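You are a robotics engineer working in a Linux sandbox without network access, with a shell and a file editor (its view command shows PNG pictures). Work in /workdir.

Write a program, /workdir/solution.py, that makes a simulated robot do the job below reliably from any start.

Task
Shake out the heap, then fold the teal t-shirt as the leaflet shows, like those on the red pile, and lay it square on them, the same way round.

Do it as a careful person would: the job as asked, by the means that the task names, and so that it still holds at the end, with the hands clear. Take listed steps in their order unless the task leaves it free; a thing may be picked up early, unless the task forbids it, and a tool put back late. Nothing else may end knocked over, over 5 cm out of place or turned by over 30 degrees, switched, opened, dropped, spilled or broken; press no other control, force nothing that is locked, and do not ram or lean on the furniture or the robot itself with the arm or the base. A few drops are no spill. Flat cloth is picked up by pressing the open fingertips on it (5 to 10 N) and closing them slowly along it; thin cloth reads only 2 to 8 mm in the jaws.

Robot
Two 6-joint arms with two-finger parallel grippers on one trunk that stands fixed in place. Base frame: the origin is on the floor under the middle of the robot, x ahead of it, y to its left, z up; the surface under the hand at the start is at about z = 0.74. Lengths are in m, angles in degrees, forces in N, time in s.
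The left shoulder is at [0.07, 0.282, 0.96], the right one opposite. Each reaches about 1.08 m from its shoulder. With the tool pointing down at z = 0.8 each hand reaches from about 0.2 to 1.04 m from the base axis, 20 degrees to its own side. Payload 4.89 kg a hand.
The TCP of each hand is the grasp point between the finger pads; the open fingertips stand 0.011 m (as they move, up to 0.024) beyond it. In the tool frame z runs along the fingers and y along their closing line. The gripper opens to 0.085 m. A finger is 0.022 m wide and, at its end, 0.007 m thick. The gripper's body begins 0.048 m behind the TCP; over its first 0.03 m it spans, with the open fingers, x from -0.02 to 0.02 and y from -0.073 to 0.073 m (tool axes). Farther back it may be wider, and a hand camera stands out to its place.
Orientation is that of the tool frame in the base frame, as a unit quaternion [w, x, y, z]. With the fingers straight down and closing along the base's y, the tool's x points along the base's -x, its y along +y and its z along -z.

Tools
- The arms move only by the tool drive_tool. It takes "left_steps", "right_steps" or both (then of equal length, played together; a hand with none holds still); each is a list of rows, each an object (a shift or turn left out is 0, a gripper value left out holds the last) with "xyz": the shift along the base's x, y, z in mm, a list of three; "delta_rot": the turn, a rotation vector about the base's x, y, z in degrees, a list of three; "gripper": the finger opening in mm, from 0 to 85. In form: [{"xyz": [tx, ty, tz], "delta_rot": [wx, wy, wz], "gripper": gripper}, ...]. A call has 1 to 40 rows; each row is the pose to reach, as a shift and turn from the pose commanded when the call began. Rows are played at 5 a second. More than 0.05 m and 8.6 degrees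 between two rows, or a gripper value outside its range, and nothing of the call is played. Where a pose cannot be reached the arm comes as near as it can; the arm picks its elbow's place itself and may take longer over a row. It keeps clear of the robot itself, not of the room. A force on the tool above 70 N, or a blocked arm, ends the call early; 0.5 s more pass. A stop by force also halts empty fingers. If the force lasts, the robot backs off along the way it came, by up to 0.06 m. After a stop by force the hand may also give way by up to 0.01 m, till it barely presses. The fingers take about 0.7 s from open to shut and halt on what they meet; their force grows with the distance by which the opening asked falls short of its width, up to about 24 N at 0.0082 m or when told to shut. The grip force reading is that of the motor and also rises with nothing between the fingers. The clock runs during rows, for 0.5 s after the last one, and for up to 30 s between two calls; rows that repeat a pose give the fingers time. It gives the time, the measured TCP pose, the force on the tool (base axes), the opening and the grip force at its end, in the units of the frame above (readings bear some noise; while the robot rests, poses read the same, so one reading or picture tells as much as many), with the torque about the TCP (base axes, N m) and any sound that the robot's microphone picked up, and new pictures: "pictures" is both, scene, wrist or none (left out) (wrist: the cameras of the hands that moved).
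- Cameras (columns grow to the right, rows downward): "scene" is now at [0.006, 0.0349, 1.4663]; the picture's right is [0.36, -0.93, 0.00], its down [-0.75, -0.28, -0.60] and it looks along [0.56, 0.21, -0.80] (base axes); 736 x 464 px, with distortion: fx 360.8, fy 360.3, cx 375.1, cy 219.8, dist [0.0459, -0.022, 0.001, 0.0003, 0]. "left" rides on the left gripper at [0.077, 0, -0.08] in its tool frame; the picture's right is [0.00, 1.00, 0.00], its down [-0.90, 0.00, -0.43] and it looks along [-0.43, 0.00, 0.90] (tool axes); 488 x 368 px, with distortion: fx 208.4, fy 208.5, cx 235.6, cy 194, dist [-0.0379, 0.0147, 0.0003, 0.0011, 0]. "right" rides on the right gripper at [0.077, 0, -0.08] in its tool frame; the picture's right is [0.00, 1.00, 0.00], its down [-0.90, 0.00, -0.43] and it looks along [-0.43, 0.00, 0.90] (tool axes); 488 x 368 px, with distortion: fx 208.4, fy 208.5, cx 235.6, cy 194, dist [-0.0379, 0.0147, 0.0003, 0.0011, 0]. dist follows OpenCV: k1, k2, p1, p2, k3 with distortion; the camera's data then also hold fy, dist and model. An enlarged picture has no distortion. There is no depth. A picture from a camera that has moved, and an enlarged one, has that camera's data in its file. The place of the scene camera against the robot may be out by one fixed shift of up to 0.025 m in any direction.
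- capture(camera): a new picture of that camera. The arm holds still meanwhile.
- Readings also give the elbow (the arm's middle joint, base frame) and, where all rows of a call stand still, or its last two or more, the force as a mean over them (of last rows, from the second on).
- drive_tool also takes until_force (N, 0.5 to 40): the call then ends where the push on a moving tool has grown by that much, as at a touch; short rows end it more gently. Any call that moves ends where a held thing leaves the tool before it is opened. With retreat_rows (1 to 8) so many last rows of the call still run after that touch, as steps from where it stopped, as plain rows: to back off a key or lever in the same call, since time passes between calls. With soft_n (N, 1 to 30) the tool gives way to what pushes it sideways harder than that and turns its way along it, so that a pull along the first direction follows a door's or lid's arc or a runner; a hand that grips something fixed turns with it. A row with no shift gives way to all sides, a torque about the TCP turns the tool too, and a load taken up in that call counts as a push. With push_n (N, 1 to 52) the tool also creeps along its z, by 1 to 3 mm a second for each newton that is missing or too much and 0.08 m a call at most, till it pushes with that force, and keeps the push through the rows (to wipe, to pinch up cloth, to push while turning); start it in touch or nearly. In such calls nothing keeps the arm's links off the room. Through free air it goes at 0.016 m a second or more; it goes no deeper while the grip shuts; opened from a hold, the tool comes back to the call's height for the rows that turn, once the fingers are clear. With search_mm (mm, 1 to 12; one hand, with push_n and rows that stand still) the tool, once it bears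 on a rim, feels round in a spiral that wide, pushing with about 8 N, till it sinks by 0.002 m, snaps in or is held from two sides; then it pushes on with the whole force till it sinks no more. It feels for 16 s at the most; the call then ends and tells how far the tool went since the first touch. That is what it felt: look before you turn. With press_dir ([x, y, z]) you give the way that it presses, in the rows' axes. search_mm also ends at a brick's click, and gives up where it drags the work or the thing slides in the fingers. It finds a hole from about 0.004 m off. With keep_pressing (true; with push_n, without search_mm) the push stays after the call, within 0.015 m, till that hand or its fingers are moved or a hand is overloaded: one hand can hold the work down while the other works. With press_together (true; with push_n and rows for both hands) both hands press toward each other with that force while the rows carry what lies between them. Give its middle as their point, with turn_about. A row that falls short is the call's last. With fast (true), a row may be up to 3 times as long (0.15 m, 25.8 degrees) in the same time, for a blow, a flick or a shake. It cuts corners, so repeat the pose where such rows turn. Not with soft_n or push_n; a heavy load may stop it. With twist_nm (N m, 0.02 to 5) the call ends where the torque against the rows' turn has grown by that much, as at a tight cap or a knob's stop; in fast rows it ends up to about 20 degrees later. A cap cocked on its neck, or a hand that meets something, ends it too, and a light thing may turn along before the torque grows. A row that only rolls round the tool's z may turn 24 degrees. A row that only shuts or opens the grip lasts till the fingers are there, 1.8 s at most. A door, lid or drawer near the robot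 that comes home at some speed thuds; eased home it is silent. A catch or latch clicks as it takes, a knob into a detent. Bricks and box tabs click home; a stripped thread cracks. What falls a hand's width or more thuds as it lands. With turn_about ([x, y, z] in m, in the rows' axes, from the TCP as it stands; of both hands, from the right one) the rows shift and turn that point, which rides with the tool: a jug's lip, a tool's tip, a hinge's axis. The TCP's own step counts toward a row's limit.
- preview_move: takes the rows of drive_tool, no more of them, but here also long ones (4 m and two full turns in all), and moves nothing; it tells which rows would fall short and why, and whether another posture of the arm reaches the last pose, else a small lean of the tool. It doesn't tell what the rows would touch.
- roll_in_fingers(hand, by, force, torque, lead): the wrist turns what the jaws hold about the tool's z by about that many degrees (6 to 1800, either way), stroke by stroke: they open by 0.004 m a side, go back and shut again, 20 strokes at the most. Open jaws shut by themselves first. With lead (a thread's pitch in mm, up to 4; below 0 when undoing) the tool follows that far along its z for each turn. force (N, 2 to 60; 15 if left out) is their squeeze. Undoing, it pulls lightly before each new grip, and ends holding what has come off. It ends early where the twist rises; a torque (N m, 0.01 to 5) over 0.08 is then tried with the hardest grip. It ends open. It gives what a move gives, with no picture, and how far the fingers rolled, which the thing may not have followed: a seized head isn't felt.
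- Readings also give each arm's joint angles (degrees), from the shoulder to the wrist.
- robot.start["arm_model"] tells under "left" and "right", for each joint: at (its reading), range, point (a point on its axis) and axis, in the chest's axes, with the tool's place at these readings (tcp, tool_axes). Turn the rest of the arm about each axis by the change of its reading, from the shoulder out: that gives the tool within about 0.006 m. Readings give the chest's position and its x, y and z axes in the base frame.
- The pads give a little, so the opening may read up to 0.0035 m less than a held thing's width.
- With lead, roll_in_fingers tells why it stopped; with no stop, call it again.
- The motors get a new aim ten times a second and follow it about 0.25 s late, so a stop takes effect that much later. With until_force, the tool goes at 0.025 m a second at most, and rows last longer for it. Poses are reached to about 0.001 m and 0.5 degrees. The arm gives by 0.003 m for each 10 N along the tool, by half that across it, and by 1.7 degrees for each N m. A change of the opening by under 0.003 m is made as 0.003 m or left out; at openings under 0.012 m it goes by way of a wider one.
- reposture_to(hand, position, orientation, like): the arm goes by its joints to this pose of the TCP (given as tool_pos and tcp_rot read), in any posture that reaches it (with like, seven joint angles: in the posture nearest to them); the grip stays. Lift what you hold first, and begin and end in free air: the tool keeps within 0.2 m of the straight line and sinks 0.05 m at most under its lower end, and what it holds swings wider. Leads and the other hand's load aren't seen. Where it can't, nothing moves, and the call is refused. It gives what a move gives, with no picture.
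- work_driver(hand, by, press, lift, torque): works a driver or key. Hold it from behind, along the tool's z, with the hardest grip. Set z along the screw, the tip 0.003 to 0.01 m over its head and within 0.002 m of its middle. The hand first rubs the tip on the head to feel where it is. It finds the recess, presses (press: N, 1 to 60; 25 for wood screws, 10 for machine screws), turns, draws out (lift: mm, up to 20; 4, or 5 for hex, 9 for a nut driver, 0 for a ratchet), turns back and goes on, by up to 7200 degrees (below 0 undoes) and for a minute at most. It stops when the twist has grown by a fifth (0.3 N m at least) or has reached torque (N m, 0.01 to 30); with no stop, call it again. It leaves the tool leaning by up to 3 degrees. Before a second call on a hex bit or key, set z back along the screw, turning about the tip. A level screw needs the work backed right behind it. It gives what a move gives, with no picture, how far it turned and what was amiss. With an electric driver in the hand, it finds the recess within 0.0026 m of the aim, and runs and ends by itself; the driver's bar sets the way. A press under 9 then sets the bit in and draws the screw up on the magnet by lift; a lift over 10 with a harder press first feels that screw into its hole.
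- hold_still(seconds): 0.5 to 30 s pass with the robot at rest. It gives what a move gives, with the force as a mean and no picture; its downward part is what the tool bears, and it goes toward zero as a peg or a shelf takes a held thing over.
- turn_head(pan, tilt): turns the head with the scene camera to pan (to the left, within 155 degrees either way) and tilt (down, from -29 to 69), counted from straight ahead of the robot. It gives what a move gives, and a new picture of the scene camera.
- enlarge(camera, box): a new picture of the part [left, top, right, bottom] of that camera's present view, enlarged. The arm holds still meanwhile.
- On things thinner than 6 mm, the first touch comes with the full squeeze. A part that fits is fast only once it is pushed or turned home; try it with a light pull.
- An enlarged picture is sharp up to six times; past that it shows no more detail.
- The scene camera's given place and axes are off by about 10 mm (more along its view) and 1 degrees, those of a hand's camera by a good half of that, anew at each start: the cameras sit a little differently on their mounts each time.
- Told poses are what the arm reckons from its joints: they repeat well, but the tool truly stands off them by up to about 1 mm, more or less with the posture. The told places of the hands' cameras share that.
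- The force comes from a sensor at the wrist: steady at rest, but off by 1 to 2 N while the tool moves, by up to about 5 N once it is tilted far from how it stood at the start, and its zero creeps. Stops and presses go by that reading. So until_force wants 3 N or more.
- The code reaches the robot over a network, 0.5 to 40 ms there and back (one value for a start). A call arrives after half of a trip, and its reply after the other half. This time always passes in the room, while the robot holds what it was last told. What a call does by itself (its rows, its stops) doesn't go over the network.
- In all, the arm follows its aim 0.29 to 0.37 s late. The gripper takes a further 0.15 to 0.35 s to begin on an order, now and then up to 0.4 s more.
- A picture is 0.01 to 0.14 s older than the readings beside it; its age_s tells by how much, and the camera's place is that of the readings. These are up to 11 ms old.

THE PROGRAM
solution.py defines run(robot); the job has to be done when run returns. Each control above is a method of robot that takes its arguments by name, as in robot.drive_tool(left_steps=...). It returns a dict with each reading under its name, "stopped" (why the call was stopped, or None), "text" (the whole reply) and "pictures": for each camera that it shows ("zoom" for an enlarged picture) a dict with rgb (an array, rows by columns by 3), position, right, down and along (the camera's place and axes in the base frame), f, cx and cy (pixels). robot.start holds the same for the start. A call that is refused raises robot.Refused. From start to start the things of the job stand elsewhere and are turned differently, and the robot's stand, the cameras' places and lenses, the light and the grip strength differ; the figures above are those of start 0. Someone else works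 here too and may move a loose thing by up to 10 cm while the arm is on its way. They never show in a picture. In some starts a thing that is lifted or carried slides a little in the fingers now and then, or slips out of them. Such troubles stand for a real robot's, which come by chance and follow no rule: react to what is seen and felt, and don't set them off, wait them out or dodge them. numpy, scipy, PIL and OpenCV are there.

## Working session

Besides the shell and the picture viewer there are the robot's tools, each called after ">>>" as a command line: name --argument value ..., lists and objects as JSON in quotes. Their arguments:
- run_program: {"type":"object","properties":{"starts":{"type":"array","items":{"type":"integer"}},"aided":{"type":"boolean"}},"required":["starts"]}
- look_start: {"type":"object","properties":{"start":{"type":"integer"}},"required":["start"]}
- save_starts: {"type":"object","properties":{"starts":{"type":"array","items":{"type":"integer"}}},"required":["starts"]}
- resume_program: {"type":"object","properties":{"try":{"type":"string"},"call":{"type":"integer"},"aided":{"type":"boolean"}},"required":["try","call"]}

Start 0 reads:
time_s: 0.0
left_tool_pos: [0.5978, 0.3252, 0.9932]
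left_tcp_rot: [0.0, 0.0, 1.0, 0.001]
left_ft_force: [0.0, 0.0, 0.0]
left_ft_torque: [0.0, 0.0, 0.0]
left_opening: 0.0853
left_grip_force: 0.1
left_joint angles: [-4.1, 8.8, 0.0, 102.9, 111.7, 90.1, -4.2]
left_elbow: [0.1261, 0.418, 1.38]
right_tool_pos: [0.5484, -0.1162, 1.0213]
right_tcp_rot: [0.0, 0.0, 1.0, 0.0]
right_ft_force: [0.0, 0.0, 0.0]
right_ft_torque: [0.0, 0.0, 0.0]
right_opening: 0.0853
right_grip_force: 0.0
right_joint angles: [18.4, 11.4, 0.0, 95.4, 106.8, 90.0, 18.4]
right_elbow: [0.1369, -0.3871, 1.3771]
chest position: [0.0001, -0.0001, 0.96]
chest axes: [[1.0, 0.0, 0.0], [0.0, 1.0, 0.0], [0.0, 0.0, 1.0]]
head pan, tilt: [20.8, 52.9]
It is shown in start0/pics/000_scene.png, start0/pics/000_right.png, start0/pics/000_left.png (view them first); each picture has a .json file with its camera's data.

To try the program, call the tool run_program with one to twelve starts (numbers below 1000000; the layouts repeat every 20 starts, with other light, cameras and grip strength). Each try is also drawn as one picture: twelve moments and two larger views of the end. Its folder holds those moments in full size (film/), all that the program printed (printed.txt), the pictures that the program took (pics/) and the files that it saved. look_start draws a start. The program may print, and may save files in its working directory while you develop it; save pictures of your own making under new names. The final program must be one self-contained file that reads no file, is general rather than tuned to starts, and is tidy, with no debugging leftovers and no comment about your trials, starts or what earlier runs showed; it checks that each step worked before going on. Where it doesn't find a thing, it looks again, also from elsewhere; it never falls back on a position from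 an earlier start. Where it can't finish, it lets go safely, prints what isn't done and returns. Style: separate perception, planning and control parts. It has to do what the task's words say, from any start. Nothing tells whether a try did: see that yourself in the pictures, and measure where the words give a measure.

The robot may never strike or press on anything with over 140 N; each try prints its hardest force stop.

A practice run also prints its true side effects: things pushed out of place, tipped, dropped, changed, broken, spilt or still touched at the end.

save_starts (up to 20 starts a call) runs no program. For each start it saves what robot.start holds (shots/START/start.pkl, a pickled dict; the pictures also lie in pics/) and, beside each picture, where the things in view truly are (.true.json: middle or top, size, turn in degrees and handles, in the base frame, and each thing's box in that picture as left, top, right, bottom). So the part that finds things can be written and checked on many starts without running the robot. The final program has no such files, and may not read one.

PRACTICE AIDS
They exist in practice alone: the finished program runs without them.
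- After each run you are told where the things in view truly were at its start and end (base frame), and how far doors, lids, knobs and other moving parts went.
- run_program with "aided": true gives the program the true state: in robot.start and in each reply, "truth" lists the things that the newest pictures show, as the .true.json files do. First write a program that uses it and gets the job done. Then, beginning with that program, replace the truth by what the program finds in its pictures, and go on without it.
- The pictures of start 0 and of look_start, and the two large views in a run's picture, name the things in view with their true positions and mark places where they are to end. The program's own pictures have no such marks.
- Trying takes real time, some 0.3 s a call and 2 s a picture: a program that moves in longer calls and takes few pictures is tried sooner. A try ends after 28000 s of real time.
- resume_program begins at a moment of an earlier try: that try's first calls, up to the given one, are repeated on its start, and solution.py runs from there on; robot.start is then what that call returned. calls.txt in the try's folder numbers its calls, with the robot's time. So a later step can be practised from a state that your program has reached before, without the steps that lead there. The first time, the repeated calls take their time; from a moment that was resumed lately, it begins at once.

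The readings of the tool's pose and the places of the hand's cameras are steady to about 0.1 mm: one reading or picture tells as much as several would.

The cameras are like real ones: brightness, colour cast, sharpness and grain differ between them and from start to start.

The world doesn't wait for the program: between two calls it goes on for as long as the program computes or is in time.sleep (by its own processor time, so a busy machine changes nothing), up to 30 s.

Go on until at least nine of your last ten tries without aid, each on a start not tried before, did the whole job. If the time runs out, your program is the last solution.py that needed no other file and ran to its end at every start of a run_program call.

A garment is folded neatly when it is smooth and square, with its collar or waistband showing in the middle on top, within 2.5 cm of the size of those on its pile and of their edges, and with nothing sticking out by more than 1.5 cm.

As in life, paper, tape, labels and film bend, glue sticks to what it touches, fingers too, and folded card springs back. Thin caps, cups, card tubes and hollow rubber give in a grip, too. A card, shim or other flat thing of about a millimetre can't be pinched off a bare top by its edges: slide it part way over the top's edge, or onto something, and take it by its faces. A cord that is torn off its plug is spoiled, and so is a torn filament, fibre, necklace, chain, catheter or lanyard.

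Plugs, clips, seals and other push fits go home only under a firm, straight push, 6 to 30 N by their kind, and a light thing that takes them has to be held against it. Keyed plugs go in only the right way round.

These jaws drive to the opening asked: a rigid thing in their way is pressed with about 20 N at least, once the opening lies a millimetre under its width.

```bash
cd /workdir; ls -laR . | head -50; nproc; free -g; python3 -c "import numpy, scipy, cv2, PIL; print(numpy.__version__, scipy.__version__, cv2.__version__, PIL.__version__)"; python3 --version; pip list 2>/dev/null
```

```text
.:
total 16
drwxr-xr-x  4 agent agent 4096 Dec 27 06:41 .
drwxr-xr-x 22 root  root  4096 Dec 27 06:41 ..
drwxr-xr-x  2 agent agent 4096 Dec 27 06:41 pics
drwxr-xr-x  3 agent agent 4096 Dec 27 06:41 start0

./pics:
total 8
drwxr-xr-x 2 agent agent 4096 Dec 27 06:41 .
drwxr-xr-x 4 agent agent 4096 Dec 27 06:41 ..

./start0:
total 12
drwxr-xr-x 3 agent agent 4096 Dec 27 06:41 .
drwxr-xr-x 4 agent agent 4096 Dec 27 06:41 ..
drwxr-xr-x 2 agent agent 4096 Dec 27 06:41 pics

./start0/pics:
total 876
drwxr-xr-x 2 agent agent   4096 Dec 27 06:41 .
drwxr-xr-x 3 agent agent   4096 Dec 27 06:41 ..
-rw-r--r-- 1 agent agent    271 Jan  1  1970 000_left.json
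-rw-r--r-- 1 agent agent 229128 Jan  1  1970 000_left.png
-rw-r--r-- 1 agent agent    275 Jan  1  1970 000_right.json
-rw-r--r-- 1 agent agent 218362 Jan  1  1970 000_right.png
-rw-r--r-- 1 agent agent    273 Jan  1  1970 000_scene.json
-rw-r--r-- 1 agent agent 422510 Jan  1  1970 000_scene.png
2
               total        used        free      shared  buff/cache   available
Mem:               3           0           3           0           0           3
Swap:              0           0           0
2.3.5 1.16.1 4.12.0 12.3.0
Python 3.13.15
```

View /workdir/start0/pics/000_scene.png

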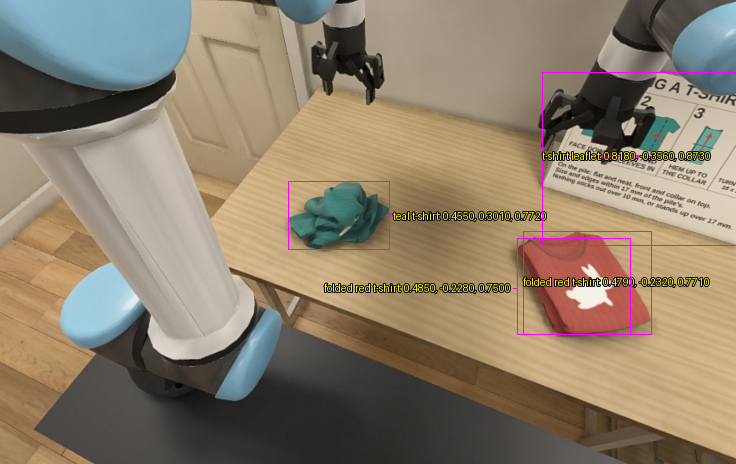

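View /workdir/start0/pics/000_right.png

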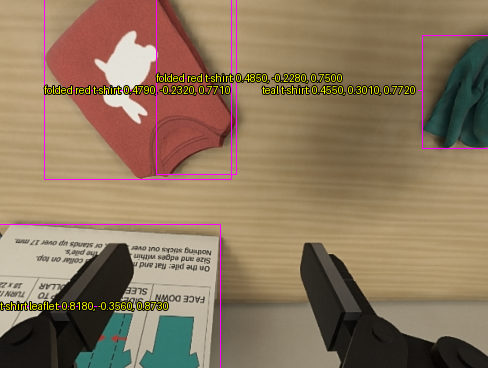

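View /workdir/start0/pics/000_left.png

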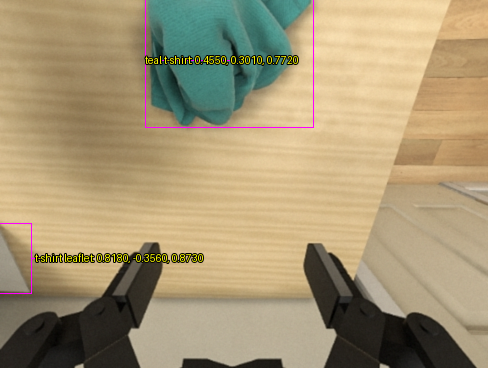

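>>> save_starts --starts '[0,1,2,3,4,5,6,7,8,9,10,11,12,13,14,15,16,17,18,19]'

```text
shots/0: start.pkl, pics/000_scene.true.json, pics/000_right.true.json, pics/000_left.true.json
shots/1: start.pkl, pics/000_scene.true.json, pics/000_right.true.json, pics/000_left.true.json
shots/2: start.pkl, pics/000_scene.true.json, pics/000_right.true.json, pics/000_left.true.json
shots/3: start.pkl, pics/000_scene.true.json, pics/000_right.true.json, pics/000_left.true.json
shots/4: start.pkl, pics/000_scene.true.json, pics/000_right.true.json, pics/000_left.true.json
shots/5: start.pkl, pics/000_scene.true.json, pics/000_right.true.json, pics/000_left.true.json
shots/6: start.pkl, pics/000_scene.true.json, pics/000_right.true.json, pics/000_left.true.json
shots/7: start.pkl, pics/000_scene.true.json, pics/000_right.true.json, pics/000_left.true.json
shots/8: start.pkl, pics/000_scene.true.json, pics/000_right.true.json, pics/000_left.true.json
shots/9: start.pkl, pics/000_scene.true.json, pics/000_right.true.json, pics/000_left.true.json
shots/10: start.pkl, pics/000_scene.true.json, pics/000_right.true.json, pics/000_left.true.json
shots/11: start.pkl, pics/000_scene.true.json, pics/000_right.true.json, pics/000_left.true.json
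shots/12: start.pkl, pics/000_scene.true.json, pics/000_right.true.json, pics/000_left.true.json
shots/13: start.pkl, pics/000_scene.true.json, pics/000_right.true.json, pics/000_left.true.json
shots/14: start.pkl, pics/000_scene.true.json, pics/000_right.true.json, pics/000_left.true.json
shots/15: start.pkl, pics/000_scene.true.json, pics/000_right.true.json, pics/000_left.true.json
shots/16: start.pkl, pics/000_scene.true.json, pics/000_right.true.json, pics/000_left.true.json
shots/17: start.pkl, pics/000_scene.true.json, pics/000_right.true.json, pics/000_left.true.json
shots/18: start.pkl, pics/000_scene.true.json, pics/000_right.true.json, pics/000_left.true.json
shots/19: start.pkl, pics/000_scene.true.json, pics/000_right.true.json, pics/000_left.true.json
```

```bash
cd /workdir; cat start0/pics/*.json; ls shots/0 shots/0/pics; cat shots/0/pics/*scene.true.json; which gcc g++ cc clang; python3 -c "import numba" ; python3 -c "import mujoco"; python3 -c "import matplotlib"; python3 -c "import torch"; python3 -c "import sklearn"; python3 -c "import skimage"
```

```text
{"position": [0.5204, 0.3255, 1.0735], "right": [0.001, 1.0, 0.0007], "down": [0.9024, -0.0012, 0.4308], "along": [0.4308, 0.0001, -0.9024], "f": 208.4, "cx": 235.6, "cy": 194.0, "fy": 208.5, "dist": [-0.0379, 0.0147, 0.0003, 0.0011, 0], "model": "radial", "age_s": 0.08}{"position": [0.4709, -0.1167, 1.1012], "right": [0.0013, 1.0, -0.001], "down": [0.9025, -0.0008, 0.4308], "along": [0.4308, -0.0014, -0.9025], "f": 208.4, "cx": 235.6, "cy": 194.0, "fy": 208.5, "dist": [-0.0379, 0.0147, 0.0003, 0.0011, 0], "model": "radial", "age_s": 0.086}{"position": [0.006, 0.0349, 1.4663], "right": [0.3552, -0.9348, 0.0], "down": [-0.7456, -0.2833, -0.6032], "along": [0.5639, 0.2143, -0.7976], "f": 360.8, "cx":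 375.1, "cy": 219.8, "fy": 360.3, "dist": [0.0459, -0.022, 0.001, 0.0003, 0], "model": "radial", "age_s": 0.093}shots/0:
pics
start.pkl

shots/0/pics:
000_left.json
000_left.png
000_left.true.json
000_right.json
000_right.png
000_right.true.json
000_scene.json
000_scene.png
000_scene.true.json
{"time_s": 0.0, "things": [{"name": "teal t-shirt", "centre": [0.455, 0.301, 0.772], "corners": [[0.357, 0.345, 0.742], [0.526, 0.201, 0.744], [0.556, 0.25, 0.744], [0.407, 0.418, 0.748]], "top_z": 0.851, "own_corners": [[0.534, 0.305, 0.741], [0.462, 0.296, 0.741], [0.406, 0.399, 0.741], [0.51, 0.224, 0.741]], "lies_open": 0.2, "neck": [0.371, 0.323, 0.745], "box": [288, 181, 389, 249]}, {"name": "folded red t-shirt", "centre": [0.479, -0.232, 0.771], "size": [0.189, 0.229, 0.021], "yaw": -60.0, "tilt": 0, "foot_top_z": [0.761, 0.782], "box": [523, 231, 651, 334]}, {"name": "folded red t-shirt", "centre": [0.485, -0.228, 0.75], "size": [0.189, 0.229, 0.021], "yaw": -63.0, "tilt": 0, "foot_top_z": [0.738, 0.762], "box": [517, 238, 630, 334]}, {"name": "t-shirt leaflet", "centre": [0.818, -0.356, 0.873], "size": [0.42, 0.193, 0.265], "yaw": -94.0, "tilt": 0, "foot_top_z": [0.74, 1.005], "box": [542, 72, 772, 245]}]}which: no gcc in (/usr/local/sbin:/usr/local/bin:/usr/sbin:/usr/bin:/sbin:/bin)
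which: no g++ in (/usr/local/sbin:/usr/local/bin:/usr/sbin:/usr/bin:/sbin:/bin)
which: no cc in (/usr/local/sbin:/usr/local/bin:/usr/sbin:/usr/bin:/sbin:/bin)
which: no clang in (/usr/local/sbin:/usr/local/bin:/usr/sbin:/usr/bin:/sbin:/bin)
Traceback (most recent call last):
  File "<string>", line 1, in <module>
    import numba
ModuleNotFoundError: No module named 'numba'
Traceback (most recent call last):
  File "<string>", line 1, in <module>
    import matplotlib
ModuleNotFoundError: No module named 'matplotlib'
Traceback (most recent call last):
  File "<string>", line 1, in <module>
    import torch
ModuleNotFoundError: No module named 'torch'
Traceback (most recent call last):
  File "<string>", line 1, in <module>
    import sklearn
ModuleNotFoundError: No module named 'sklearn'
Traceback (most recent call last):
  File "<string>", line 1, in <module>
    import skimage
ModuleNotFoundError: No module named 'skimage'
```

```bash
cd /workdir; mkdir -p dev v; cat > dev/montage.py <<'E'
import cv2, numpy as np
def montage(ims, cols, w=None, labels=None):
    out=[]
    w=w or ims[0].shape[1]
    h=max(int(round(i.shape[0]*w/i.shape[1])) for i in ims)
    for k,i in enumerate(ims):
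        if i.ndim==2: i=cv2.cvtColor(i.astype(np.uint8),cv2.COLOR_GRAY2BGR)
        hh=int(round(i.shape[0]*w/i.shape[1]))
        t=np.zeros((h,w,3),np.uint8); t[:hh]=cv2.resize(i,(w,hh),interpolation=cv2.INTER_AREA if w<i.shape[1] else cv2.INTER_CUBIC)
        if labels: 
            cv2.putText(t,str(labels[k]),(3,14),0,0.5,(0,0,0),3);cv2.putText(t,str(labels[k]),(3,14),0,0.5,(0,255,255),1)
        out.append(t)
    while len(out)%cols: out.append(np.zeros_like(out[0]))
    return np.vstack([np.hstack(out[r:r+cols]) for r in range(0,len(out),cols)])
if __name__=='__main__':
    import sys,os
    o,cols,w=sys.argv[1],int(sys.argv[2]),int(sys.argv[3])
    fs=sys.argv[4:]
    cv2.imwrite(o,montage([cv2.imread(f) for f in fs],cols,w,[os.path.basename(f)[:-4] for f in fs]))
E
python3 - <<'E'
import sys; sys.path.insert(0,'dev')
import pickle,json,cv2,numpy as np
from montage import montage
ims=[]
for s in range(20):
    d=pickle.load(open(f'shots/{s}/start.pkl','rb'))
    if s==0:
        for k,v in d.items():
            if k not in('pictures',): print(k,str(v)[:2500])
        print({k:(v if k!='rgb' else v.shape) for k,v in d['pictures']['scene'].items()})
    ims.append(d['pictures']['scene']['rgb'][...,::-1].copy())
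    t=json.load(open(f'shots/{s}/pics/000_scene.true.json'))
    print(s,d['left_tool_pos'],d['right_tool_pos'],d['head pan, tilt'] if 'head pan, tilt' in d else '', d['chest position'])
    for th in t['things']: print('    ',th['name'],th['centre'],th.get('size'),th.get('yaw'),th.get('foot_top_z'),th.get('top_z'),th.get('lies_open'))
cv2.imwrite('v/a.png',montage(ims,4,490,list(range(20))))
E
```

```text
stopped None
text time_s: 0.0
left_tool_pos: [0.5978, 0.3252, 0.9932]
left_tcp_rot: [0.0, 0.0, 1.0, 0.001]
left_ft_force: [0.0, 0.0, 0.0]
left_ft_torque: [0.0, 0.0, 0.0]
left_opening: 0.0853
left_grip_force: 0.1
left_joint angles: [-4.1, 8.8, 0.0, 102.9, 111.7, 90.1, -4.2]
left_elbow: [0.1261, 0.418, 1.38]
right_tool_pos: [0.5484, -0.1162, 1.0213]
right_tcp_rot: [0.0, 0.0, 1.0, 0.0]
right_ft_force: [0.0, 0.0, 0.0]
right_ft_torque: [0.0, 0.0, 0.0]
right_opening: 0.0853
right_grip_force: 0.0
right_joint angles: [18.4, 11.4, 0.0, 95.4, 106.8, 90.0, 18.4]
right_elbow: [0.1369, -0.3871, 1.3771]
chest position: [0.0001, -0.0001, 0.96]
chest axes: [[1.0, 0.0, 0.0], [0.0, 1.0, 0.0], [0.0, 0.0, 1.0]]
head pan, tilt: [20.8, 52.9]
time_s 0.0
left_tool_pos [0.5978, 0.3252, 0.9932]
left_tcp_rot [0.0, 0.0, 1.0, 0.001]
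left_ft_force [0.0, 0.0, 0.0]
left_ft_torque [0.0, 0.0, 0.0]
left_opening 0.0853
left_grip_force 0.1
left_joint angles [-4.1, 8.8, 0.0, 102.9, 111.7, 90.1, -4.2]
left_elbow [0.1261, 0.418, 1.38]
right_tool_pos [0.5484, -0.1162, 1.0213]
right_tcp_rot [0.0, 0.0, 1.0, 0.0]
right_ft_force [0.0, 0.0, 0.0]
right_ft_torque [0.0, 0.0, 0.0]
right_opening 0.0853
right_grip_force 0.0
right_joint angles [18.4, 11.4, 0.0, 95.4, 106.8, 90.0, 18.4]
right_elbow [0.1369, -0.3871, 1.3771]
chest position [0.0001, -0.0001, 0.96]
chest axes [[1.0, 0.0, 0.0], [0.0, 1.0, 0.0], [0.0, 0.0, 1.0]]
head pan, tilt [20.8, 52.9]
arm_model {'left': {'at': [-4.14, 8.83, 0.0, 102.86, 111.72, 90.09, -4.15], 'range': [[-170.0, 170.0], [-95.0, 112.0], [0.0, 0.0], [2.0, 164.0], [-66.0, 273.0], [-170.0, 170.0], [-175.0, 175.0]], 'point': [[0.06, 0.42, 0.0], [0.07, 0.2824, 0.0], [0.07, 0.2824, 0.0], [0.1256, 0.4177, 0.42], [0.4889, 0.444, 0.2751], [0.4981, 0.3174, 0.2751], [0.5978, 0.3247, 0.1751]], 'axis': [[0.0, 0.0, -1.0], [-0.0722, 0.9974, 0.0], [0.0, 0.0, 0.0], [-0.0722, 0.9974, 0.0], [0.0722, -0.9974, 0.0], [0.9974, 0.0722, 0.0005], [-0.0003, -0.0016, 1.0]], 'slides': [False, False, False, False, False, False, False], 'tcp': [0.5979, 0.325, 0.0331], 'tool_axes': [[-1.0, 0.0002, -0.0003], [0.0002, 1.0, 0.0016], [0.0003, 0.0016, -1.0]]}, 'right': {'at': [18.4, 11.39, 0.0, 95.4, 106.8, 90.0, 18.42], 'range': [[-170.0, 170.0], [-95.0, 112.0], [0.0, 0.0], [2.0, 164.0], [-66.0, 273.0], [-170.0, 170.0], [-175.0, 175.0]], 'point': [[0.06, -0.42, 0.0], [0.0164, -0.2891, 0.0], [0.0164, -0.2891, 0.0], [0.1374, -0.3869, 0.4166], [0.4935, -0.2684, 0.3034], [0.4534, -0.1479, 0.3034], [0.5484, -0.1163, 0.2034]], 'axis': [[0.0, 0.0, 1.0], [-0.3157, 0.9489, 0.0], [0.0, 0.0, 0.0], [-0.3157, 0.9489, 0.0], [0.3157, -0.9489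, 0.0], [-0.9489, -0.3157, -0.0002], [0.0002, 0.0, -1.0]], 'slides': [False, False, False, False, False, False, False], 'tcp': [0.5484, -0.1163, 0.0614], 'tool_axes': [[-1.0, 0.0003, -0.0002], [0.0003, 1.0, 0.0], [0.0002, 0.0, -1.0]]}}
{'position': array([0.006 , 0.0349, 1.4663]), 'right': array([ 0.3552, -0.9348,  0.    ]), 'down': array([-0.7456, -0.2833, -0.6032]), 'along': array([ 0.5639,  0.2143, -0.7976]), 'f': 360.8, 'cx': 375.1, 'cy': 219.8, 'fy': 360.3, 'dist': array([ 0.0459, -0.022 ,  0.001 ,  0.0003,  0.    ]), 'model': 'radial', 'age_s': 0.093, 'rgb': (464, 736, 3)}
0 [0.5978, 0.3252, 0.9932] [0.5484, -0.1162, 1.0213] [20.8, 52.9] [0.0001, -0.0001, 0.96]
     teal t-shirt [0.455, 0.301, 0.772] None None None 0.851 0.2
     folded red t-shirt [0.479, -0.232, 0.771] [0.189, 0.229, 0.021] -60.0 [0.761, 0.782] None None
     folded red t-shirt [0.485, -0.228, 0.75] [0.189, 0.229, 0.021] -63.0 [0.738, 0.762] None None
     t-shirt leaflet [0.818, -0.356, 0.873] [0.42, 0.193, 0.265] -94.0 [0.74, 1.005] None None
1 [0.5515, 0.0991, 1.0822] [0.565, -0.4491, 1.0063] [-13.4, 55.4] [-0.0001, 0.0003, 0.9601]
     teal t-shirt [0.553, -0.088, 0.742] None None None 0.748 1.0
     folded red t-shirt [0.461, -0.497, 0.771] [0.189, 0.229, 0.021] -103.0 [0.761, 0.782] None None
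     folded red t-shirt [0.471, -0.498, 0.75] [0.189, 0.229, 0.021] -106.0 [0.738, 0.762] None None
     t-shirt leaflet [0.868, -0.471, 0.873] [0.42, 0.193, 0.265] -83.0 [0.74, 1.005] None None
2 [0.6517, 0.2211, 1.0507] [0.6126, -0.1942, 0.9974] [23.4, 55.7] [-0.0001, -0.0001, 0.9599]
     teal t-shirt [0.411, 0.269, 0.772] None None None 0.851 0.2
     t-shirt leaflet [0.726, -0.397, 0.873] [0.42, 0.193, 0.265] -93.0 [0.74, 1.005] None None
     folded red t-shirt [0.378, -0.339, 0.771] [0.189, 0.229, 0.021] -79.0 [0.761, 0.782] None None
     folded red t-shirt [0.388, -0.327, 0.75] [0.189, 0.229, 0.021] -82.0 [0.738, 0.762] None None
3 [0.6077, 0.2029, 1.0068] [0.6535, -0.2889, 1.0054] [-5.9, 60.5] [0.0001, 0.0, 0.9599]
     teal t-shirt [0.46, 0.047, 0.742] None None None 0.748 1.0
     t-shirt leaflet [0.771, -0.389, 0.873] [0.42, 0.193, 0.265] -95.0 [0.74, 1.005] None None
     folded red t-shirt [0.354, -0.37, 0.771] [0.189, 0.229, 0.021] -94.0 [0.761, 0.782] None None
     folded red t-shirt [0.364, -0.371, 0.75] [0.189, 0.229, 0.021] -96.0 [0.738, 0.762] None None
4 [0.617, 0.4009, 1.0166] [0.5408, -0.1461, 1.0574] [16.8, 54.6] [0.0, -0.0, 0.9599]
     teal t-shirt [0.461, 0.319, 0.772] None None None 0.851 0.2
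     folded red t-shirt [0.452, -0.239, 0.771] [0.189, 0.229, 0.021] -59.0 [0.761, 0.782] None None
     folded red t-shirt [0.457, -0.234, 0.75] [0.189, 0.229, 0.021] -62.0 [0.738, 0.762] None None
     t-shirt leaflet [0.812, -0.312, 0.873] [0.42, 0.193, 0.265] -87.0 [0.74, 1.005] None None
5 [0.6934, 0.3706, 1.0073] [0.6051, -0.2217, 1.0576] [13.2, 61.0] [-0.0002, 0.0, 0.96]
     teal t-shirt [0.455, 0.058, 0.742] None None None 0.748 1.0
     t-shirt leaflet [0.766, -0.338, 0.873] [0.42, 0.193, 0.265] -95.0 [0.74, 1.005] None None
     folded red t-shirt [0.46, -0.363, 0.771] [0.189, 0.229, 0.021] -87.0 [0.761, 0.782] None None
     folded red t-shirt [0.471, -0.357, 0.75] [0.189, 0.229, 0.021] -90.0 [0.738, 0.762] None None
6 [0.6083, 0.1761, 0.9899] [0.6695, -0.3883, 1.0535] [-11.6, 60.0] [0.0001, -0.0001, 0.9599]
     teal t-shirt [0.458, -0.068, 0.742] None None None 0.748 1.0
     t-shirt leaflet [0.783, -0.426, 0.873] [0.42, 0.193, 0.265] -85.0 [0.74, 1.005] None None
     folded red t-shirt [0.396, -0.538, 0.771] [0.189, 0.229, 0.021] -84.0 [0.761, 0.782] None None
     folded red t-shirt [0.408, -0.529, 0.75] [0.189, 0.229, 0.021] -87.0 [0.738, 0.762] None None
7 [0.5496, 0.1089, 1.0621] [0.5889, -0.4717, 1.0823] [6.8, 53.3] [-0.0001, 0.0, 0.9601]
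     teal t-shirt [0.505, 0.151, 0.772] None None None 0.851 0.2
     t-shirt leaflet [0.761, -0.515, 0.873] [0.42, 0.193, 0.265] -93.0 [0.74, 1.005] None None
     folded red t-shirt [0.479, -0.402, 0.771] [0.189, 0.229, 0.021] -113.0 [0.761, 0.782] None None
     folded red t-shirt [0.488, -0.397, 0.75] [0.189, 0.229, 0.021] -116.0 [0.738, 0.762] None None
8 [0.6672, 0.2545, 1.0022] [0.68, -0.2796, 1.0505] [8.6, 61.5] [0.0001, -0.0003, 0.96]
     teal t-shirt [0.434, 0.023, 0.742] None None None 0.748 1.0
     t-shirt leaflet [0.78, -0.375, 0.873] [0.42, 0.193, 0.265] -87.0 [0.74, 1.005] None None
     folded red t-shirt [0.363, -0.369, 0.771] [0.189, 0.229, 0.021] -91.0 [0.761, 0.782] None None
     folded red t-shirt [0.373, -0.367, 0.75] [0.189, 0.229, 0.021] -94.0 [0.738, 0.762] None None
9 [0.6504, 0.169, 1.0303] [0.6316, -0.421, 0.9956] [20.2, 54.8] [-0.0001, -0.0, 0.96]
     teal t-shirt [0.455, 0.201, 0.772] None None None 0.851 0.2
     t-shirt leaflet [0.756, -0.419, 0.873] [0.42, 0.193, 0.265] -74.0 [0.74, 1.005] None None
     folded red t-shirt [0.43, -0.471, 0.771] [0.189, 0.229, 0.021] -117.0 [0.761, 0.782] None None
     folded red t-shirt [0.439, -0.467, 0.75] [0.189, 0.229, 0.021] -120.0 [0.738, 0.762] None None
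10 [0.5597, 0.2868, 1.0062] [0.6175, -0.3049, 1.0233] [-3.4, 59.5] [0.0001, -0.0001, 0.96]
     teal t-shirt [0.459, 0.037, 0.742] None None None 0.748 1.0
     t-shirt leaflet [0.768, -0.398, 0.873] [0.42, 0.193, 0.265] -89.0 [0.74, 1.005] None None
     folded red t-shirt [0.364, -0.341, 0.771] [0.189, 0.229, 0.021] -95.0 [0.761, 0.782] None None
     folded red t-shirt [0.374, -0.343, 0.75] [0.189, 0.229, 0.021] -98.0 [0.738, 0.762] None None
11 [0.6101, 0.4121, 1.0384] [0.5817, -0.1547, 1.0045] [39.6, 57.9] [0.0, 0.0, 0.96]
     teal t-shirt [0.411, 0.319, 0.772] None None None 0.851 0.2
     t-shirt leaflet [0.731, -0.302, 0.873] [0.42, 0.193, 0.265] -81.0 [0.74, 1.005] None None
     folded red t-shirt [0.41, -0.237, 0.771] [0.189, 0.229, 0.021] -108.0 [0.761, 0.782] None None
     folded red t-shirt [0.419, -0.235, 0.75] [0.189, 0.229, 0.021] -110.0 [0.738, 0.762] None None
12 [0.6466, 0.3358, 1.0474] [0.722, -0.278, 0.9837] [1.9, 59.2] [-0.0, 0.0001, 0.96]
     teal t-shirt [0.455, 0.024, 0.742] None None None 0.748 1.0
     t-shirt leaflet [0.771, -0.385, 0.873] [0.42, 0.193, 0.265] -85.0 [0.74, 1.005] None None
     folded red t-shirt [0.448, -0.404, 0.771] [0.189, 0.229, 0.021] -91.0 [0.761, 0.782] None None
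     folded red t-shirt [0.458, -0.402, 0.75] [0.189, 0.229, 0.021] -93.0 [0.738, 0.762] None None
13 [0.642, 0.3343, 1.0788] [0.7081, -0.2463, 0.9977] [13.8, 59.9] [-0.0001, -0.0002, 0.9601]
     teal t-shirt [0.461, 0.057, 0.742] None None None 0.748 1.0
     t-shirt leaflet [0.797, -0.307, 0.873] [0.42, 0.193, 0.265] -89.0 [0.74, 1.005] None None
     folded red t-shirt [0.389, -0.342, 0.771] [0.189, 0.229, 0.021] -70.0 [0.761, 0.782] None None
     folded red t-shirt [0.397, -0.333, 0.75] [0.189, 0.229, 0.021] -73.0 [0.738, 0.762] None None
14 [0.5898, 0.3882, 1.0031] [0.56, -0.2235, 1.0341] [13.6, 56.5] [0.0001, -0.0, 0.9599]
     teal t-shirt [0.557, 0.06, 0.742] None None None 0.748 1.0
     folded red t-shirt [0.538, -0.348, 0.771] [0.189, 0.229, 0.021] -73.0 [0.761, 0.782] None None
     folded red t-shirt [0.547, -0.337, 0.75] [0.189, 0.229, 0.021] -75.0 [0.738, 0.762] None None
     t-shirt leaflet [0.837, -0.371, 0.873] [0.42, 0.193, 0.265] -90.0 [0.74, 1.005] None None
15 [0.5201, 0.3131, 1.0722] [0.6068, -0.2501, 0.9867] [29.7, 54.3] [0.0, -0.0002, 0.9601]
     teal t-shirt [0.405, 0.301, 0.772] None None None 0.851 0.2
     t-shirt leaflet [0.749, -0.272, 0.873] [0.42, 0.193, 0.265] -88.0 [0.74, 1.005] None None
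     folded red t-shirt [0.411, -0.362, 0.771] [0.189, 0.229, 0.021] -99.0 [0.761, 0.782] None None
     folded red t-shirt [0.421, -0.365, 0.75] [0.189, 0.229, 0.021] -102.0 [0.738, 0.762] None None
16 [0.5406, 0.2816, 0.9893] [0.6283, -0.2587, 1.0123] [11.4, 60.1] [0.0002, 0.0001, 0.9601]
     teal t-shirt [0.462, 0.057, 0.742] None None None 0.748 1.0
     t-shirt leaflet [0.757, -0.397, 0.873] [0.42, 0.193, 0.265] -94.0 [0.74, 1.005] None None
     folded red t-shirt [0.453, -0.395, 0.771] [0.189, 0.229, 0.021] -65.0 [0.761, 0.782] None None
     folded red t-shirt [0.46, -0.389, 0.75] [0.189, 0.229, 0.021] -68.0 [0.738, 0.762] None None
17 [0.6554, 0.3677, 0.9819] [0.5963, -0.1582, 1.0703] [8.8, 57.4] [0.0, -0.0002, 0.9599]
     teal t-shirt [0.494, 0.066, 0.742] None None None 0.748 1.0
     folded red t-shirt [0.56, -0.374, 0.771] [0.189, 0.229, 0.021] -60.0 [0.761, 0.782] None None
     folded red t-shirt [0.566, -0.369, 0.75] [0.189, 0.229, 0.021] -63.0 [0.738, 0.762] None None
     t-shirt leaflet [0.84, -0.349, 0.873] [0.42, 0.193, 0.265] -92.0 [0.74, 1.005] None None
18 [0.5174, 0.215, 0.9908] [0.5495, -0.2322, 1.0082] [13.6, 57.4] [-0.0001, 0.0001, 0.96]
     teal t-shirt [0.405, 0.251, 0.772] None None None 0.851 0.2
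     t-shirt leaflet [0.783, -0.376, 0.873] [0.42, 0.193, 0.265] -89.0 [0.74, 1.005] None None
     folded red t-shirt [0.365, -0.373, 0.771] [0.189, 0.229, 0.021] -106.0 [0.761, 0.782] None None
     folded red t-shirt [0.374, -0.372, 0.75] [0.189, 0.229, 0.021] -109.0 [0.738, 0.762] None None
19 [0.5924, 0.2506, 1.0101] [0.6871, -0.3726, 0.9859] [-11.5, 58.8] [-0.0001, -0.0001, 0.96]
     teal t-shirt [0.497, -0.014, 0.742] None None None 0.748 1.0
     t-shirt leaflet [0.812, -0.453, 0.873] [0.42, 0.193, 0.265] -88.0 [0.74, 1.005] None None
     folded red t-shirt [0.401, -0.394, 0.771] [0.189, 0.229, 0.021] -94.0 [0.761, 0.782] None None
     folded red t-shirt [0.411, -0.395, 0.75] [0.189, 0.229, 0.021] -97.0 [0.738, 0.762] None None
```

View /workdir/v/a.png

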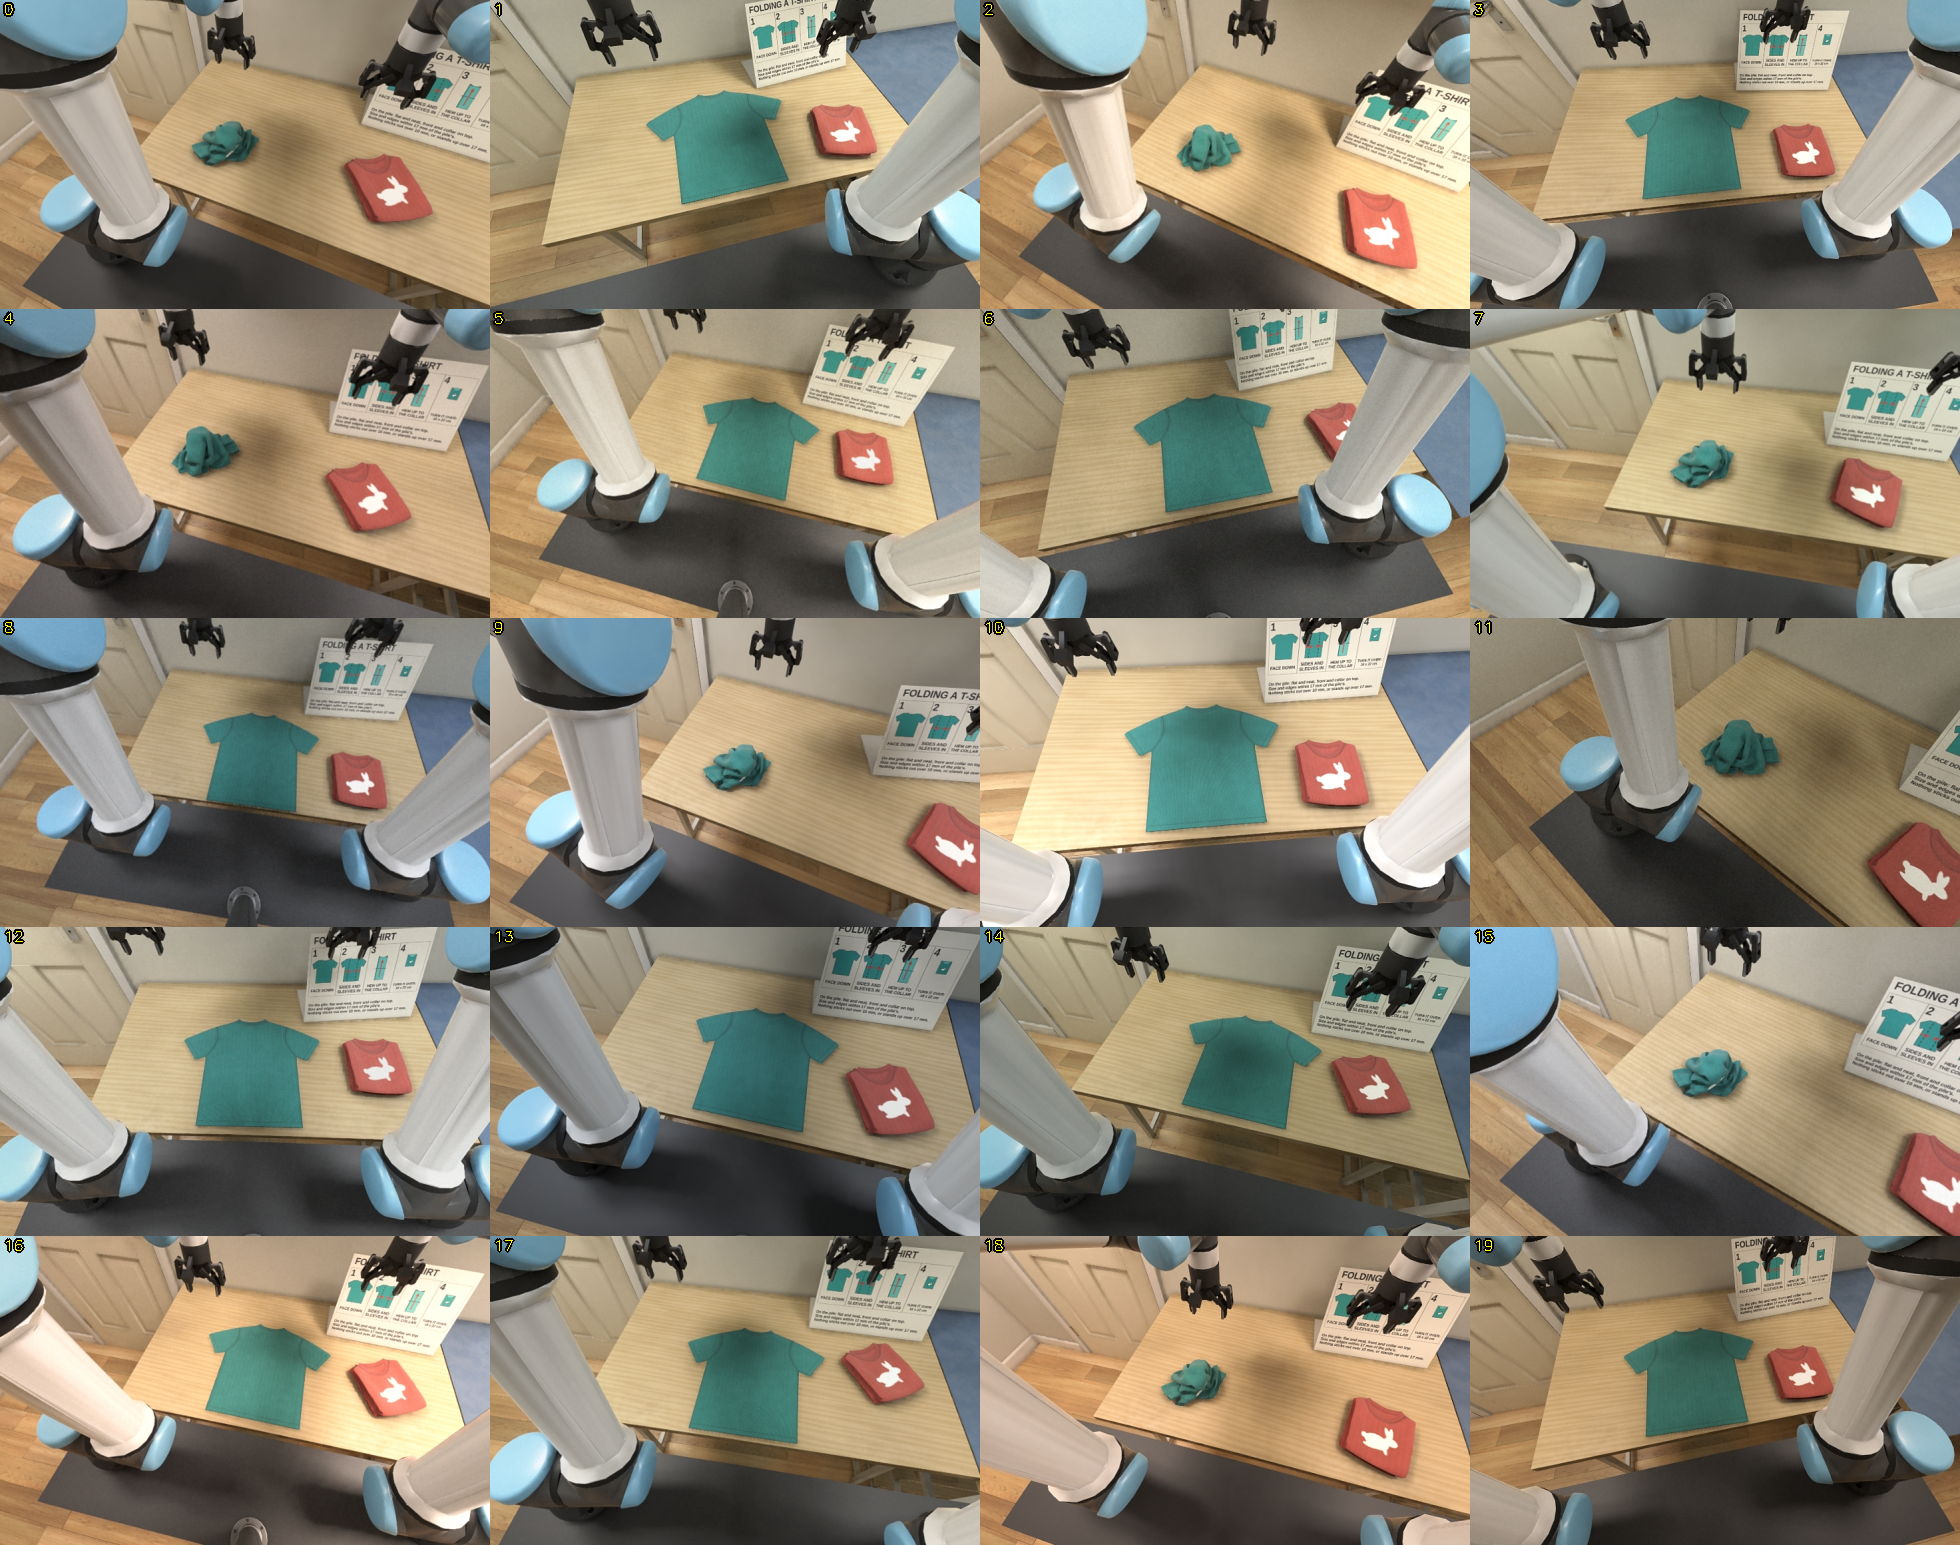

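```bash
cd /workdir; python3 - <<'E'
import json
for s in range(20):
    t=json.load(open(f'shots/{s}/pics/000_scene.true.json'))
    th=t['things'][0]
    print(s,th['corners'],th['own_corners'],th['neck'],[k for k in th if k not in('name','centre','corners','own_corners','neck','box','top_z','lies_open')])
E
cat > solution.py <<'E'
import numpy as np
def run(robot):
    print(robot.start.keys())
    print(robot.start.get('truth'))
    r=robot.drive_tool(right_steps=[{"xyz":[-10*i,-30*i,10*i]} for i in range(1,11)],left_steps=[{"xyz":[-10*i,30*i,10*i]} for i in range(1,11)])
    print(r['text'])
    r=robot.turn_head(pan=-25,tilt=40)
    print(r['text'])
    r=robot.enlarge(camera='scene',box=[250,90,500,300])
    print(r['text'], {k:v for k,v in r['pictures']['zoom'].items() if k!='rgb'}, r['pictures']['zoom']['rgb'].shape)
    r=robot.turn_head(pan=0,tilt=58)
    r=robot.enlarge(camera='scene',box=[200,80,540,380])
    print(r['text'], {k:v for k,v in r['pictures']['zoom'].items() if k!='rgb'}, r['pictures']['zoom']['rgb'].shape)
    r=robot.enlarge(camera='scene',box=[500,150,700,350])
E
```

```text
0 [[0.357, 0.345, 0.742], [0.526, 0.201, 0.744], [0.556, 0.25, 0.744], [0.407, 0.418, 0.748]] [[0.534, 0.305, 0.741], [0.462, 0.296, 0.741], [0.406, 0.399, 0.741], [0.51, 0.224, 0.741]] [0.371, 0.323, 0.745] []
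1 [[0.321, 0.078, 0.742], [0.322, -0.255, 0.742], [0.669, -0.34, 0.743], [0.667, 0.165, 0.743]] [[0.322, -0.255, 0.742], [0.321, 0.078, 0.742], [0.667, 0.165, 0.743], [0.669, -0.34, 0.743]] [0.756, -0.087, 0.742] []
2 [[0.31, 0.32, 0.744], [0.459, 0.152, 0.748], [0.509, 0.225, 0.742], [0.34, 0.369, 0.744]] [[0.332, 0.265, 0.741], [0.404, 0.274, 0.741], [0.46, 0.171, 0.741], [0.356, 0.346, 0.741]] [0.495, 0.247, 0.745] []
3 [[0.227, 0.212, 0.742], [0.23, -0.121, 0.742], [0.577, -0.205, 0.743], [0.573, 0.3, 0.743]] [[0.23, -0.121, 0.742], [0.227, 0.212, 0.742], [0.573, 0.3, 0.743], [0.577, -0.205, 0.743]] [0.663, 0.048, 0.742] []
4 [[0.36, 0.37, 0.744], [0.509, 0.202, 0.748], [0.559, 0.275, 0.742], [0.39, 0.419, 0.744]] [[0.382, 0.315, 0.741], [0.454, 0.324, 0.741], [0.51, 0.221, 0.741], [0.406, 0.396, 0.741]] [0.545, 0.297, 0.745] []
5 [[0.227, 0.229, 0.742], [0.22, -0.104, 0.742], [0.565, -0.197, 0.743], [0.575, 0.308, 0.743]] [[0.22, -0.104, 0.742], [0.227, 0.229, 0.742], [0.575, 0.308, 0.743], [0.565, -0.197, 0.743]] [0.658, 0.054, 0.742] []
6 [[0.229, 0.101, 0.742], [0.225, -0.232, 0.742], [0.57, -0.322, 0.743], [0.576, 0.183, 0.743]] [[0.225, -0.232, 0.742], [0.229, 0.101, 0.742], [0.576, 0.183, 0.743], [0.57, -0.322, 0.743]] [0.661, -0.071, 0.742] []
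7 [[0.406, 0.195, 0.742], [0.576, 0.052, 0.744], [0.606, 0.1, 0.744], [0.457, 0.268, 0.748]] [[0.584, 0.156, 0.741], [0.512, 0.147, 0.741], [0.456, 0.249, 0.741], [0.56, 0.074, 0.741]] [0.421, 0.173, 0.745] []
8 [[0.201, 0.188, 0.742], [0.204, -0.145, 0.742], [0.551, -0.229, 0.743], [0.547, 0.276, 0.743]] [[0.204, -0.145, 0.742], [0.201, 0.188, 0.742], [0.547, 0.276, 0.743], [0.551, -0.229, 0.743]] [0.637, 0.024, 0.742] []
9 [[0.357, 0.245, 0.742], [0.526, 0.101, 0.744], [0.556, 0.15, 0.744], [0.407, 0.318, 0.748]] [[0.534, 0.205, 0.741], [0.462, 0.196, 0.741], [0.406, 0.299, 0.741], [0.51, 0.124, 0.741]] [0.371, 0.223, 0.745] []
10 [[0.227, 0.203, 0.742], [0.228, -0.13, 0.742], [0.575, -0.215, 0.743], [0.573, 0.29, 0.743]] [[0.228, -0.13, 0.742], [0.227, 0.203, 0.742], [0.573, 0.29, 0.743], [0.575, -0.215, 0.743]] [0.662, 0.038, 0.742] []
11 [[0.31, 0.371, 0.744], [0.458, 0.202, 0.748], [0.509, 0.275, 0.742], [0.34, 0.419, 0.744]] [[0.332, 0.315, 0.741], [0.404, 0.324, 0.741], [0.46, 0.221, 0.741], [0.356, 0.396, 0.741]] [0.495, 0.297, 0.745] []
12 [[0.222, 0.189, 0.742], [0.225, -0.144, 0.742], [0.572, -0.228, 0.743], [0.568, 0.277, 0.743]] [[0.225, -0.144, 0.742], [0.222, 0.189, 0.742], [0.568, 0.277, 0.743], [0.572, -0.228, 0.743]] [0.658, 0.025, 0.742] []
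13 [[0.229, 0.222, 0.742], [0.23, -0.111, 0.742], [0.577, -0.195, 0.743], [0.575, 0.31, 0.743]] [[0.23, -0.111, 0.742], [0.229, 0.222, 0.742], [0.575, 0.31, 0.743], [0.577, -0.195, 0.743]] [0.664, 0.058, 0.742] []
14 [[0.329, 0.231, 0.742], [0.322, -0.102, 0.742], [0.667, -0.195, 0.743], [0.677, 0.31, 0.743]] [[0.322, -0.102, 0.742], [0.329, 0.231, 0.742], [0.677, 0.31, 0.743], [0.667, -0.195, 0.743]] [0.76, 0.056, 0.742] []
15 [[0.307, 0.345, 0.742], [0.476, 0.201, 0.744], [0.506, 0.25, 0.744], [0.357, 0.418, 0.748]] [[0.484, 0.305, 0.741], [0.412, 0.296, 0.741], [0.356, 0.399, 0.741], [0.46, 0.224, 0.741]] [0.321, 0.323, 0.745] []
16 [[0.232, 0.226, 0.742], [0.229, -0.107, 0.742], [0.574, -0.197, 0.743], [0.58, 0.308, 0.743]] [[0.229, -0.107, 0.742], [0.232, 0.226, 0.742], [0.58, 0.308, 0.743], [0.574, -0.197, 0.743]] [0.665, 0.055, 0.742] []
17 [[0.262, 0.232, 0.742], [0.263, -0.101, 0.742], [0.61, -0.186, 0.743], [0.608, 0.319, 0.743]] [[0.263, -0.101, 0.742], [0.262, 0.232, 0.742], [0.608, 0.319, 0.743], [0.61, -0.186, 0.743]] [0.697, 0.067, 0.742] []
18 [[0.307, 0.295, 0.742], [0.476, 0.151, 0.744], [0.506, 0.2, 0.744], [0.357, 0.368, 0.748]] [[0.484, 0.255, 0.741], [0.412, 0.246, 0.741], [0.356, 0.349, 0.741], [0.46, 0.174, 0.741]] [0.321, 0.273, 0.745] []
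19 [[0.257, -0.168, 0.742], [0.598, -0.272, 0.743], [0.625, 0.232, 0.743], [0.275, 0.165, 0.742]] [[0.257, -0.168, 0.742], [0.275, 0.165, 0.742], [0.625, 0.232, 0.743], [0.598, -0.272, 0.743]] [0.7, -0.025, 0.742] []
```

>>> run_program --starts '[3]' --aided true

```text
start 3: the program ran to its end; ended at 5 s after 6 calls; force stops 0; side effects: none; picture: runs/002_start3/film.png
truly, at the start (base frame, m): teal t-shirt middle [0.46, 0.047, 0.742], its own corners (two of the hem, then the upper outer ends) [[0.23, -0.121, 0.742], [0.227, 0.212, 0.742], [0.573, 0.3, 0.743], [0.577, -0.205, 0.743]], the middle of its top edge [0.663, 0.048, 0.742], 100% lying open; t-shirt leaflet middle [0.771, -0.389, 0.873], turned -95.0 degrees; folded red t-shirt middle [0.354, -0.37, 0.771], turned -94.0 degrees; folded red t-shirt middle [0.364, -0.371, 0.75], turned -96.0 degrees
truly, at the end (base frame, m): teal t-shirt middle [0.46, 0.047, 0.742], its own corners (two of the hem, then the upper outer ends) [[0.23, -0.121, 0.742], [0.227, 0.212, 0.742], [0.573, 0.3, 0.743], [0.577, -0.205, 0.743]], the middle of its top edge [0.663, 0.048, 0.742], 100% lying open; t-shirt leaflet middle [0.771, -0.389, 0.873], turned -95.0 degrees; folded red t-shirt middle [0.354, -0.37, 0.771], turned -94.0 degrees
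{'name': 'folded red t-shirt', 'centre': [0.354, -0.37, 0.771], 'size': [0.189, 0.229, 0.021], 'yaw': -94.0, 'tilt': 0, 'foot_top_z': [0.761, 0.782]}, {'name': 'folded red t-shirt', 'centre': [0.364, -0.371, 0.75], 'size': [0.189, 0.229, 0.021], 'yaw': -96.0, 'tilt': 0, 'foot_top_z': [0.738, 0.762]}]
time_s: 2.7
left_tool_pos: [0.5075, 0.5031, 1.1071]
left_tcp_rot: [0.001, 0.0, 1.0, -0.001]
left_ft_force: [-0.3, -0.1, 0.4]
left_ft_torque: [0.01, -0.05, -0.01]
left_opening: 0.0852
left_grip_force: 0.1
left_joint angles: [-27.7, -7.6, 0.0, 102.3, 94.7, 89.8, -27.7]
left_elbow: [0.014, 0.3879, 1.3808]
right_tool_pos: [0.5533, -0.5885, 1.1053]
right_tcp_rot: [0.0, 0.0, 1.0, 0.001]
right_ft_force: [0.1, -0.2, 0.0]
right_ft_torque: [0.03, 0.02, -0.01]
right_opening: 0.0852
right_grip_force: 0.0
right_joint angles: [-33.8, 1.8, 0.0, 93.7, 95.5, 89.9, -33.8]
right_elbow: [0.0749, -0.422, 1.3849]
left joints allow a turn about the tool's z of: [140.0, -200.0]
right joints allow a turn about the tool's z of: [200.0, -140.0]
chest position: [0.0001, 0.0, 0.9599]
chest axes: [[1.0, 0.0, 0.0], [0.0, 1.0, 0.0], [0.0, 0.0, 1.0]]
head pan, tilt: [-5.9, 60.5]
time_s: 4.0
left_tool_pos: [0.5077, 0.5029, 1.1071]
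left_tcp_rot: [0.0, 0.0, 1.0, 0.0]
left_ft_force: [0.0, -0.3, 0.4]
left_ft_torque: [0.03, -0.02, 0.0]
left_opening: 0.0852
left_grip_force: 0.0
left_joint angles: [-27.6, -7.5, 0.0, 102.2, 94.7, 90.0, -27.6]
left_elbow: [0.014, 0.3879, 1.3808]
right_tool_pos: [0.5534, -0.589, 1.1052]
right_tcp_rot: [0.0, 0.0, 1.0, 0.0]
right_ft_force: [0.2, -0.3, -0.2]
right_ft_torque: [0.05, 0.02, -0.01]
right_opening: 0.0852
right_grip_force: 0.0
right_joint angles: [-33.8, 1.8, 0.0, 93.6, 95.5, 90.0, -33.8]
right_elbow: [0.0749, -0.422, 1.3849]
chest position: [0.0001, 0.0, 0.9599]
chest axes: [[1.0, 0.0, 0.0], [0.0, 1.0, 0.0], [0.0, 0.0, 1.0]]
head pan, tilt: [-24.9, 40.0]
2.20 times; it has an f, cx and cy of its own {'position': array([ 0.0189, -0.0487,  1.4905]), 'right': array([-0.4211, -0.907 ,  0.    ]), 'down': array([-0.5832,  0.2708, -0.7659]), 'along': array([ 0.6947, -0.3225, -0.643 ]), 'f': 675.4, 'cx': 368.3, 'cy': 284.5, 'age_s': 0.057} (461, 736, 3)
1.55 times; it has an f, cx and cy of its own {'position': array([4.200e-03, 1.000e-04, 1.458e+00]), 'right': array([ 3.e-04, -1.e+00,  0.e+00]), 'down': array([-8.476e-01, -3.000e-04, -5.307e-01]), 'along': array([ 5.307e-01,  2.000e-04, -8.476e-01]), 'f': 475.0, 'cx': 375.7, 'cy': 215.2, 'age_s': 0.037} (461, 736, 3)
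```

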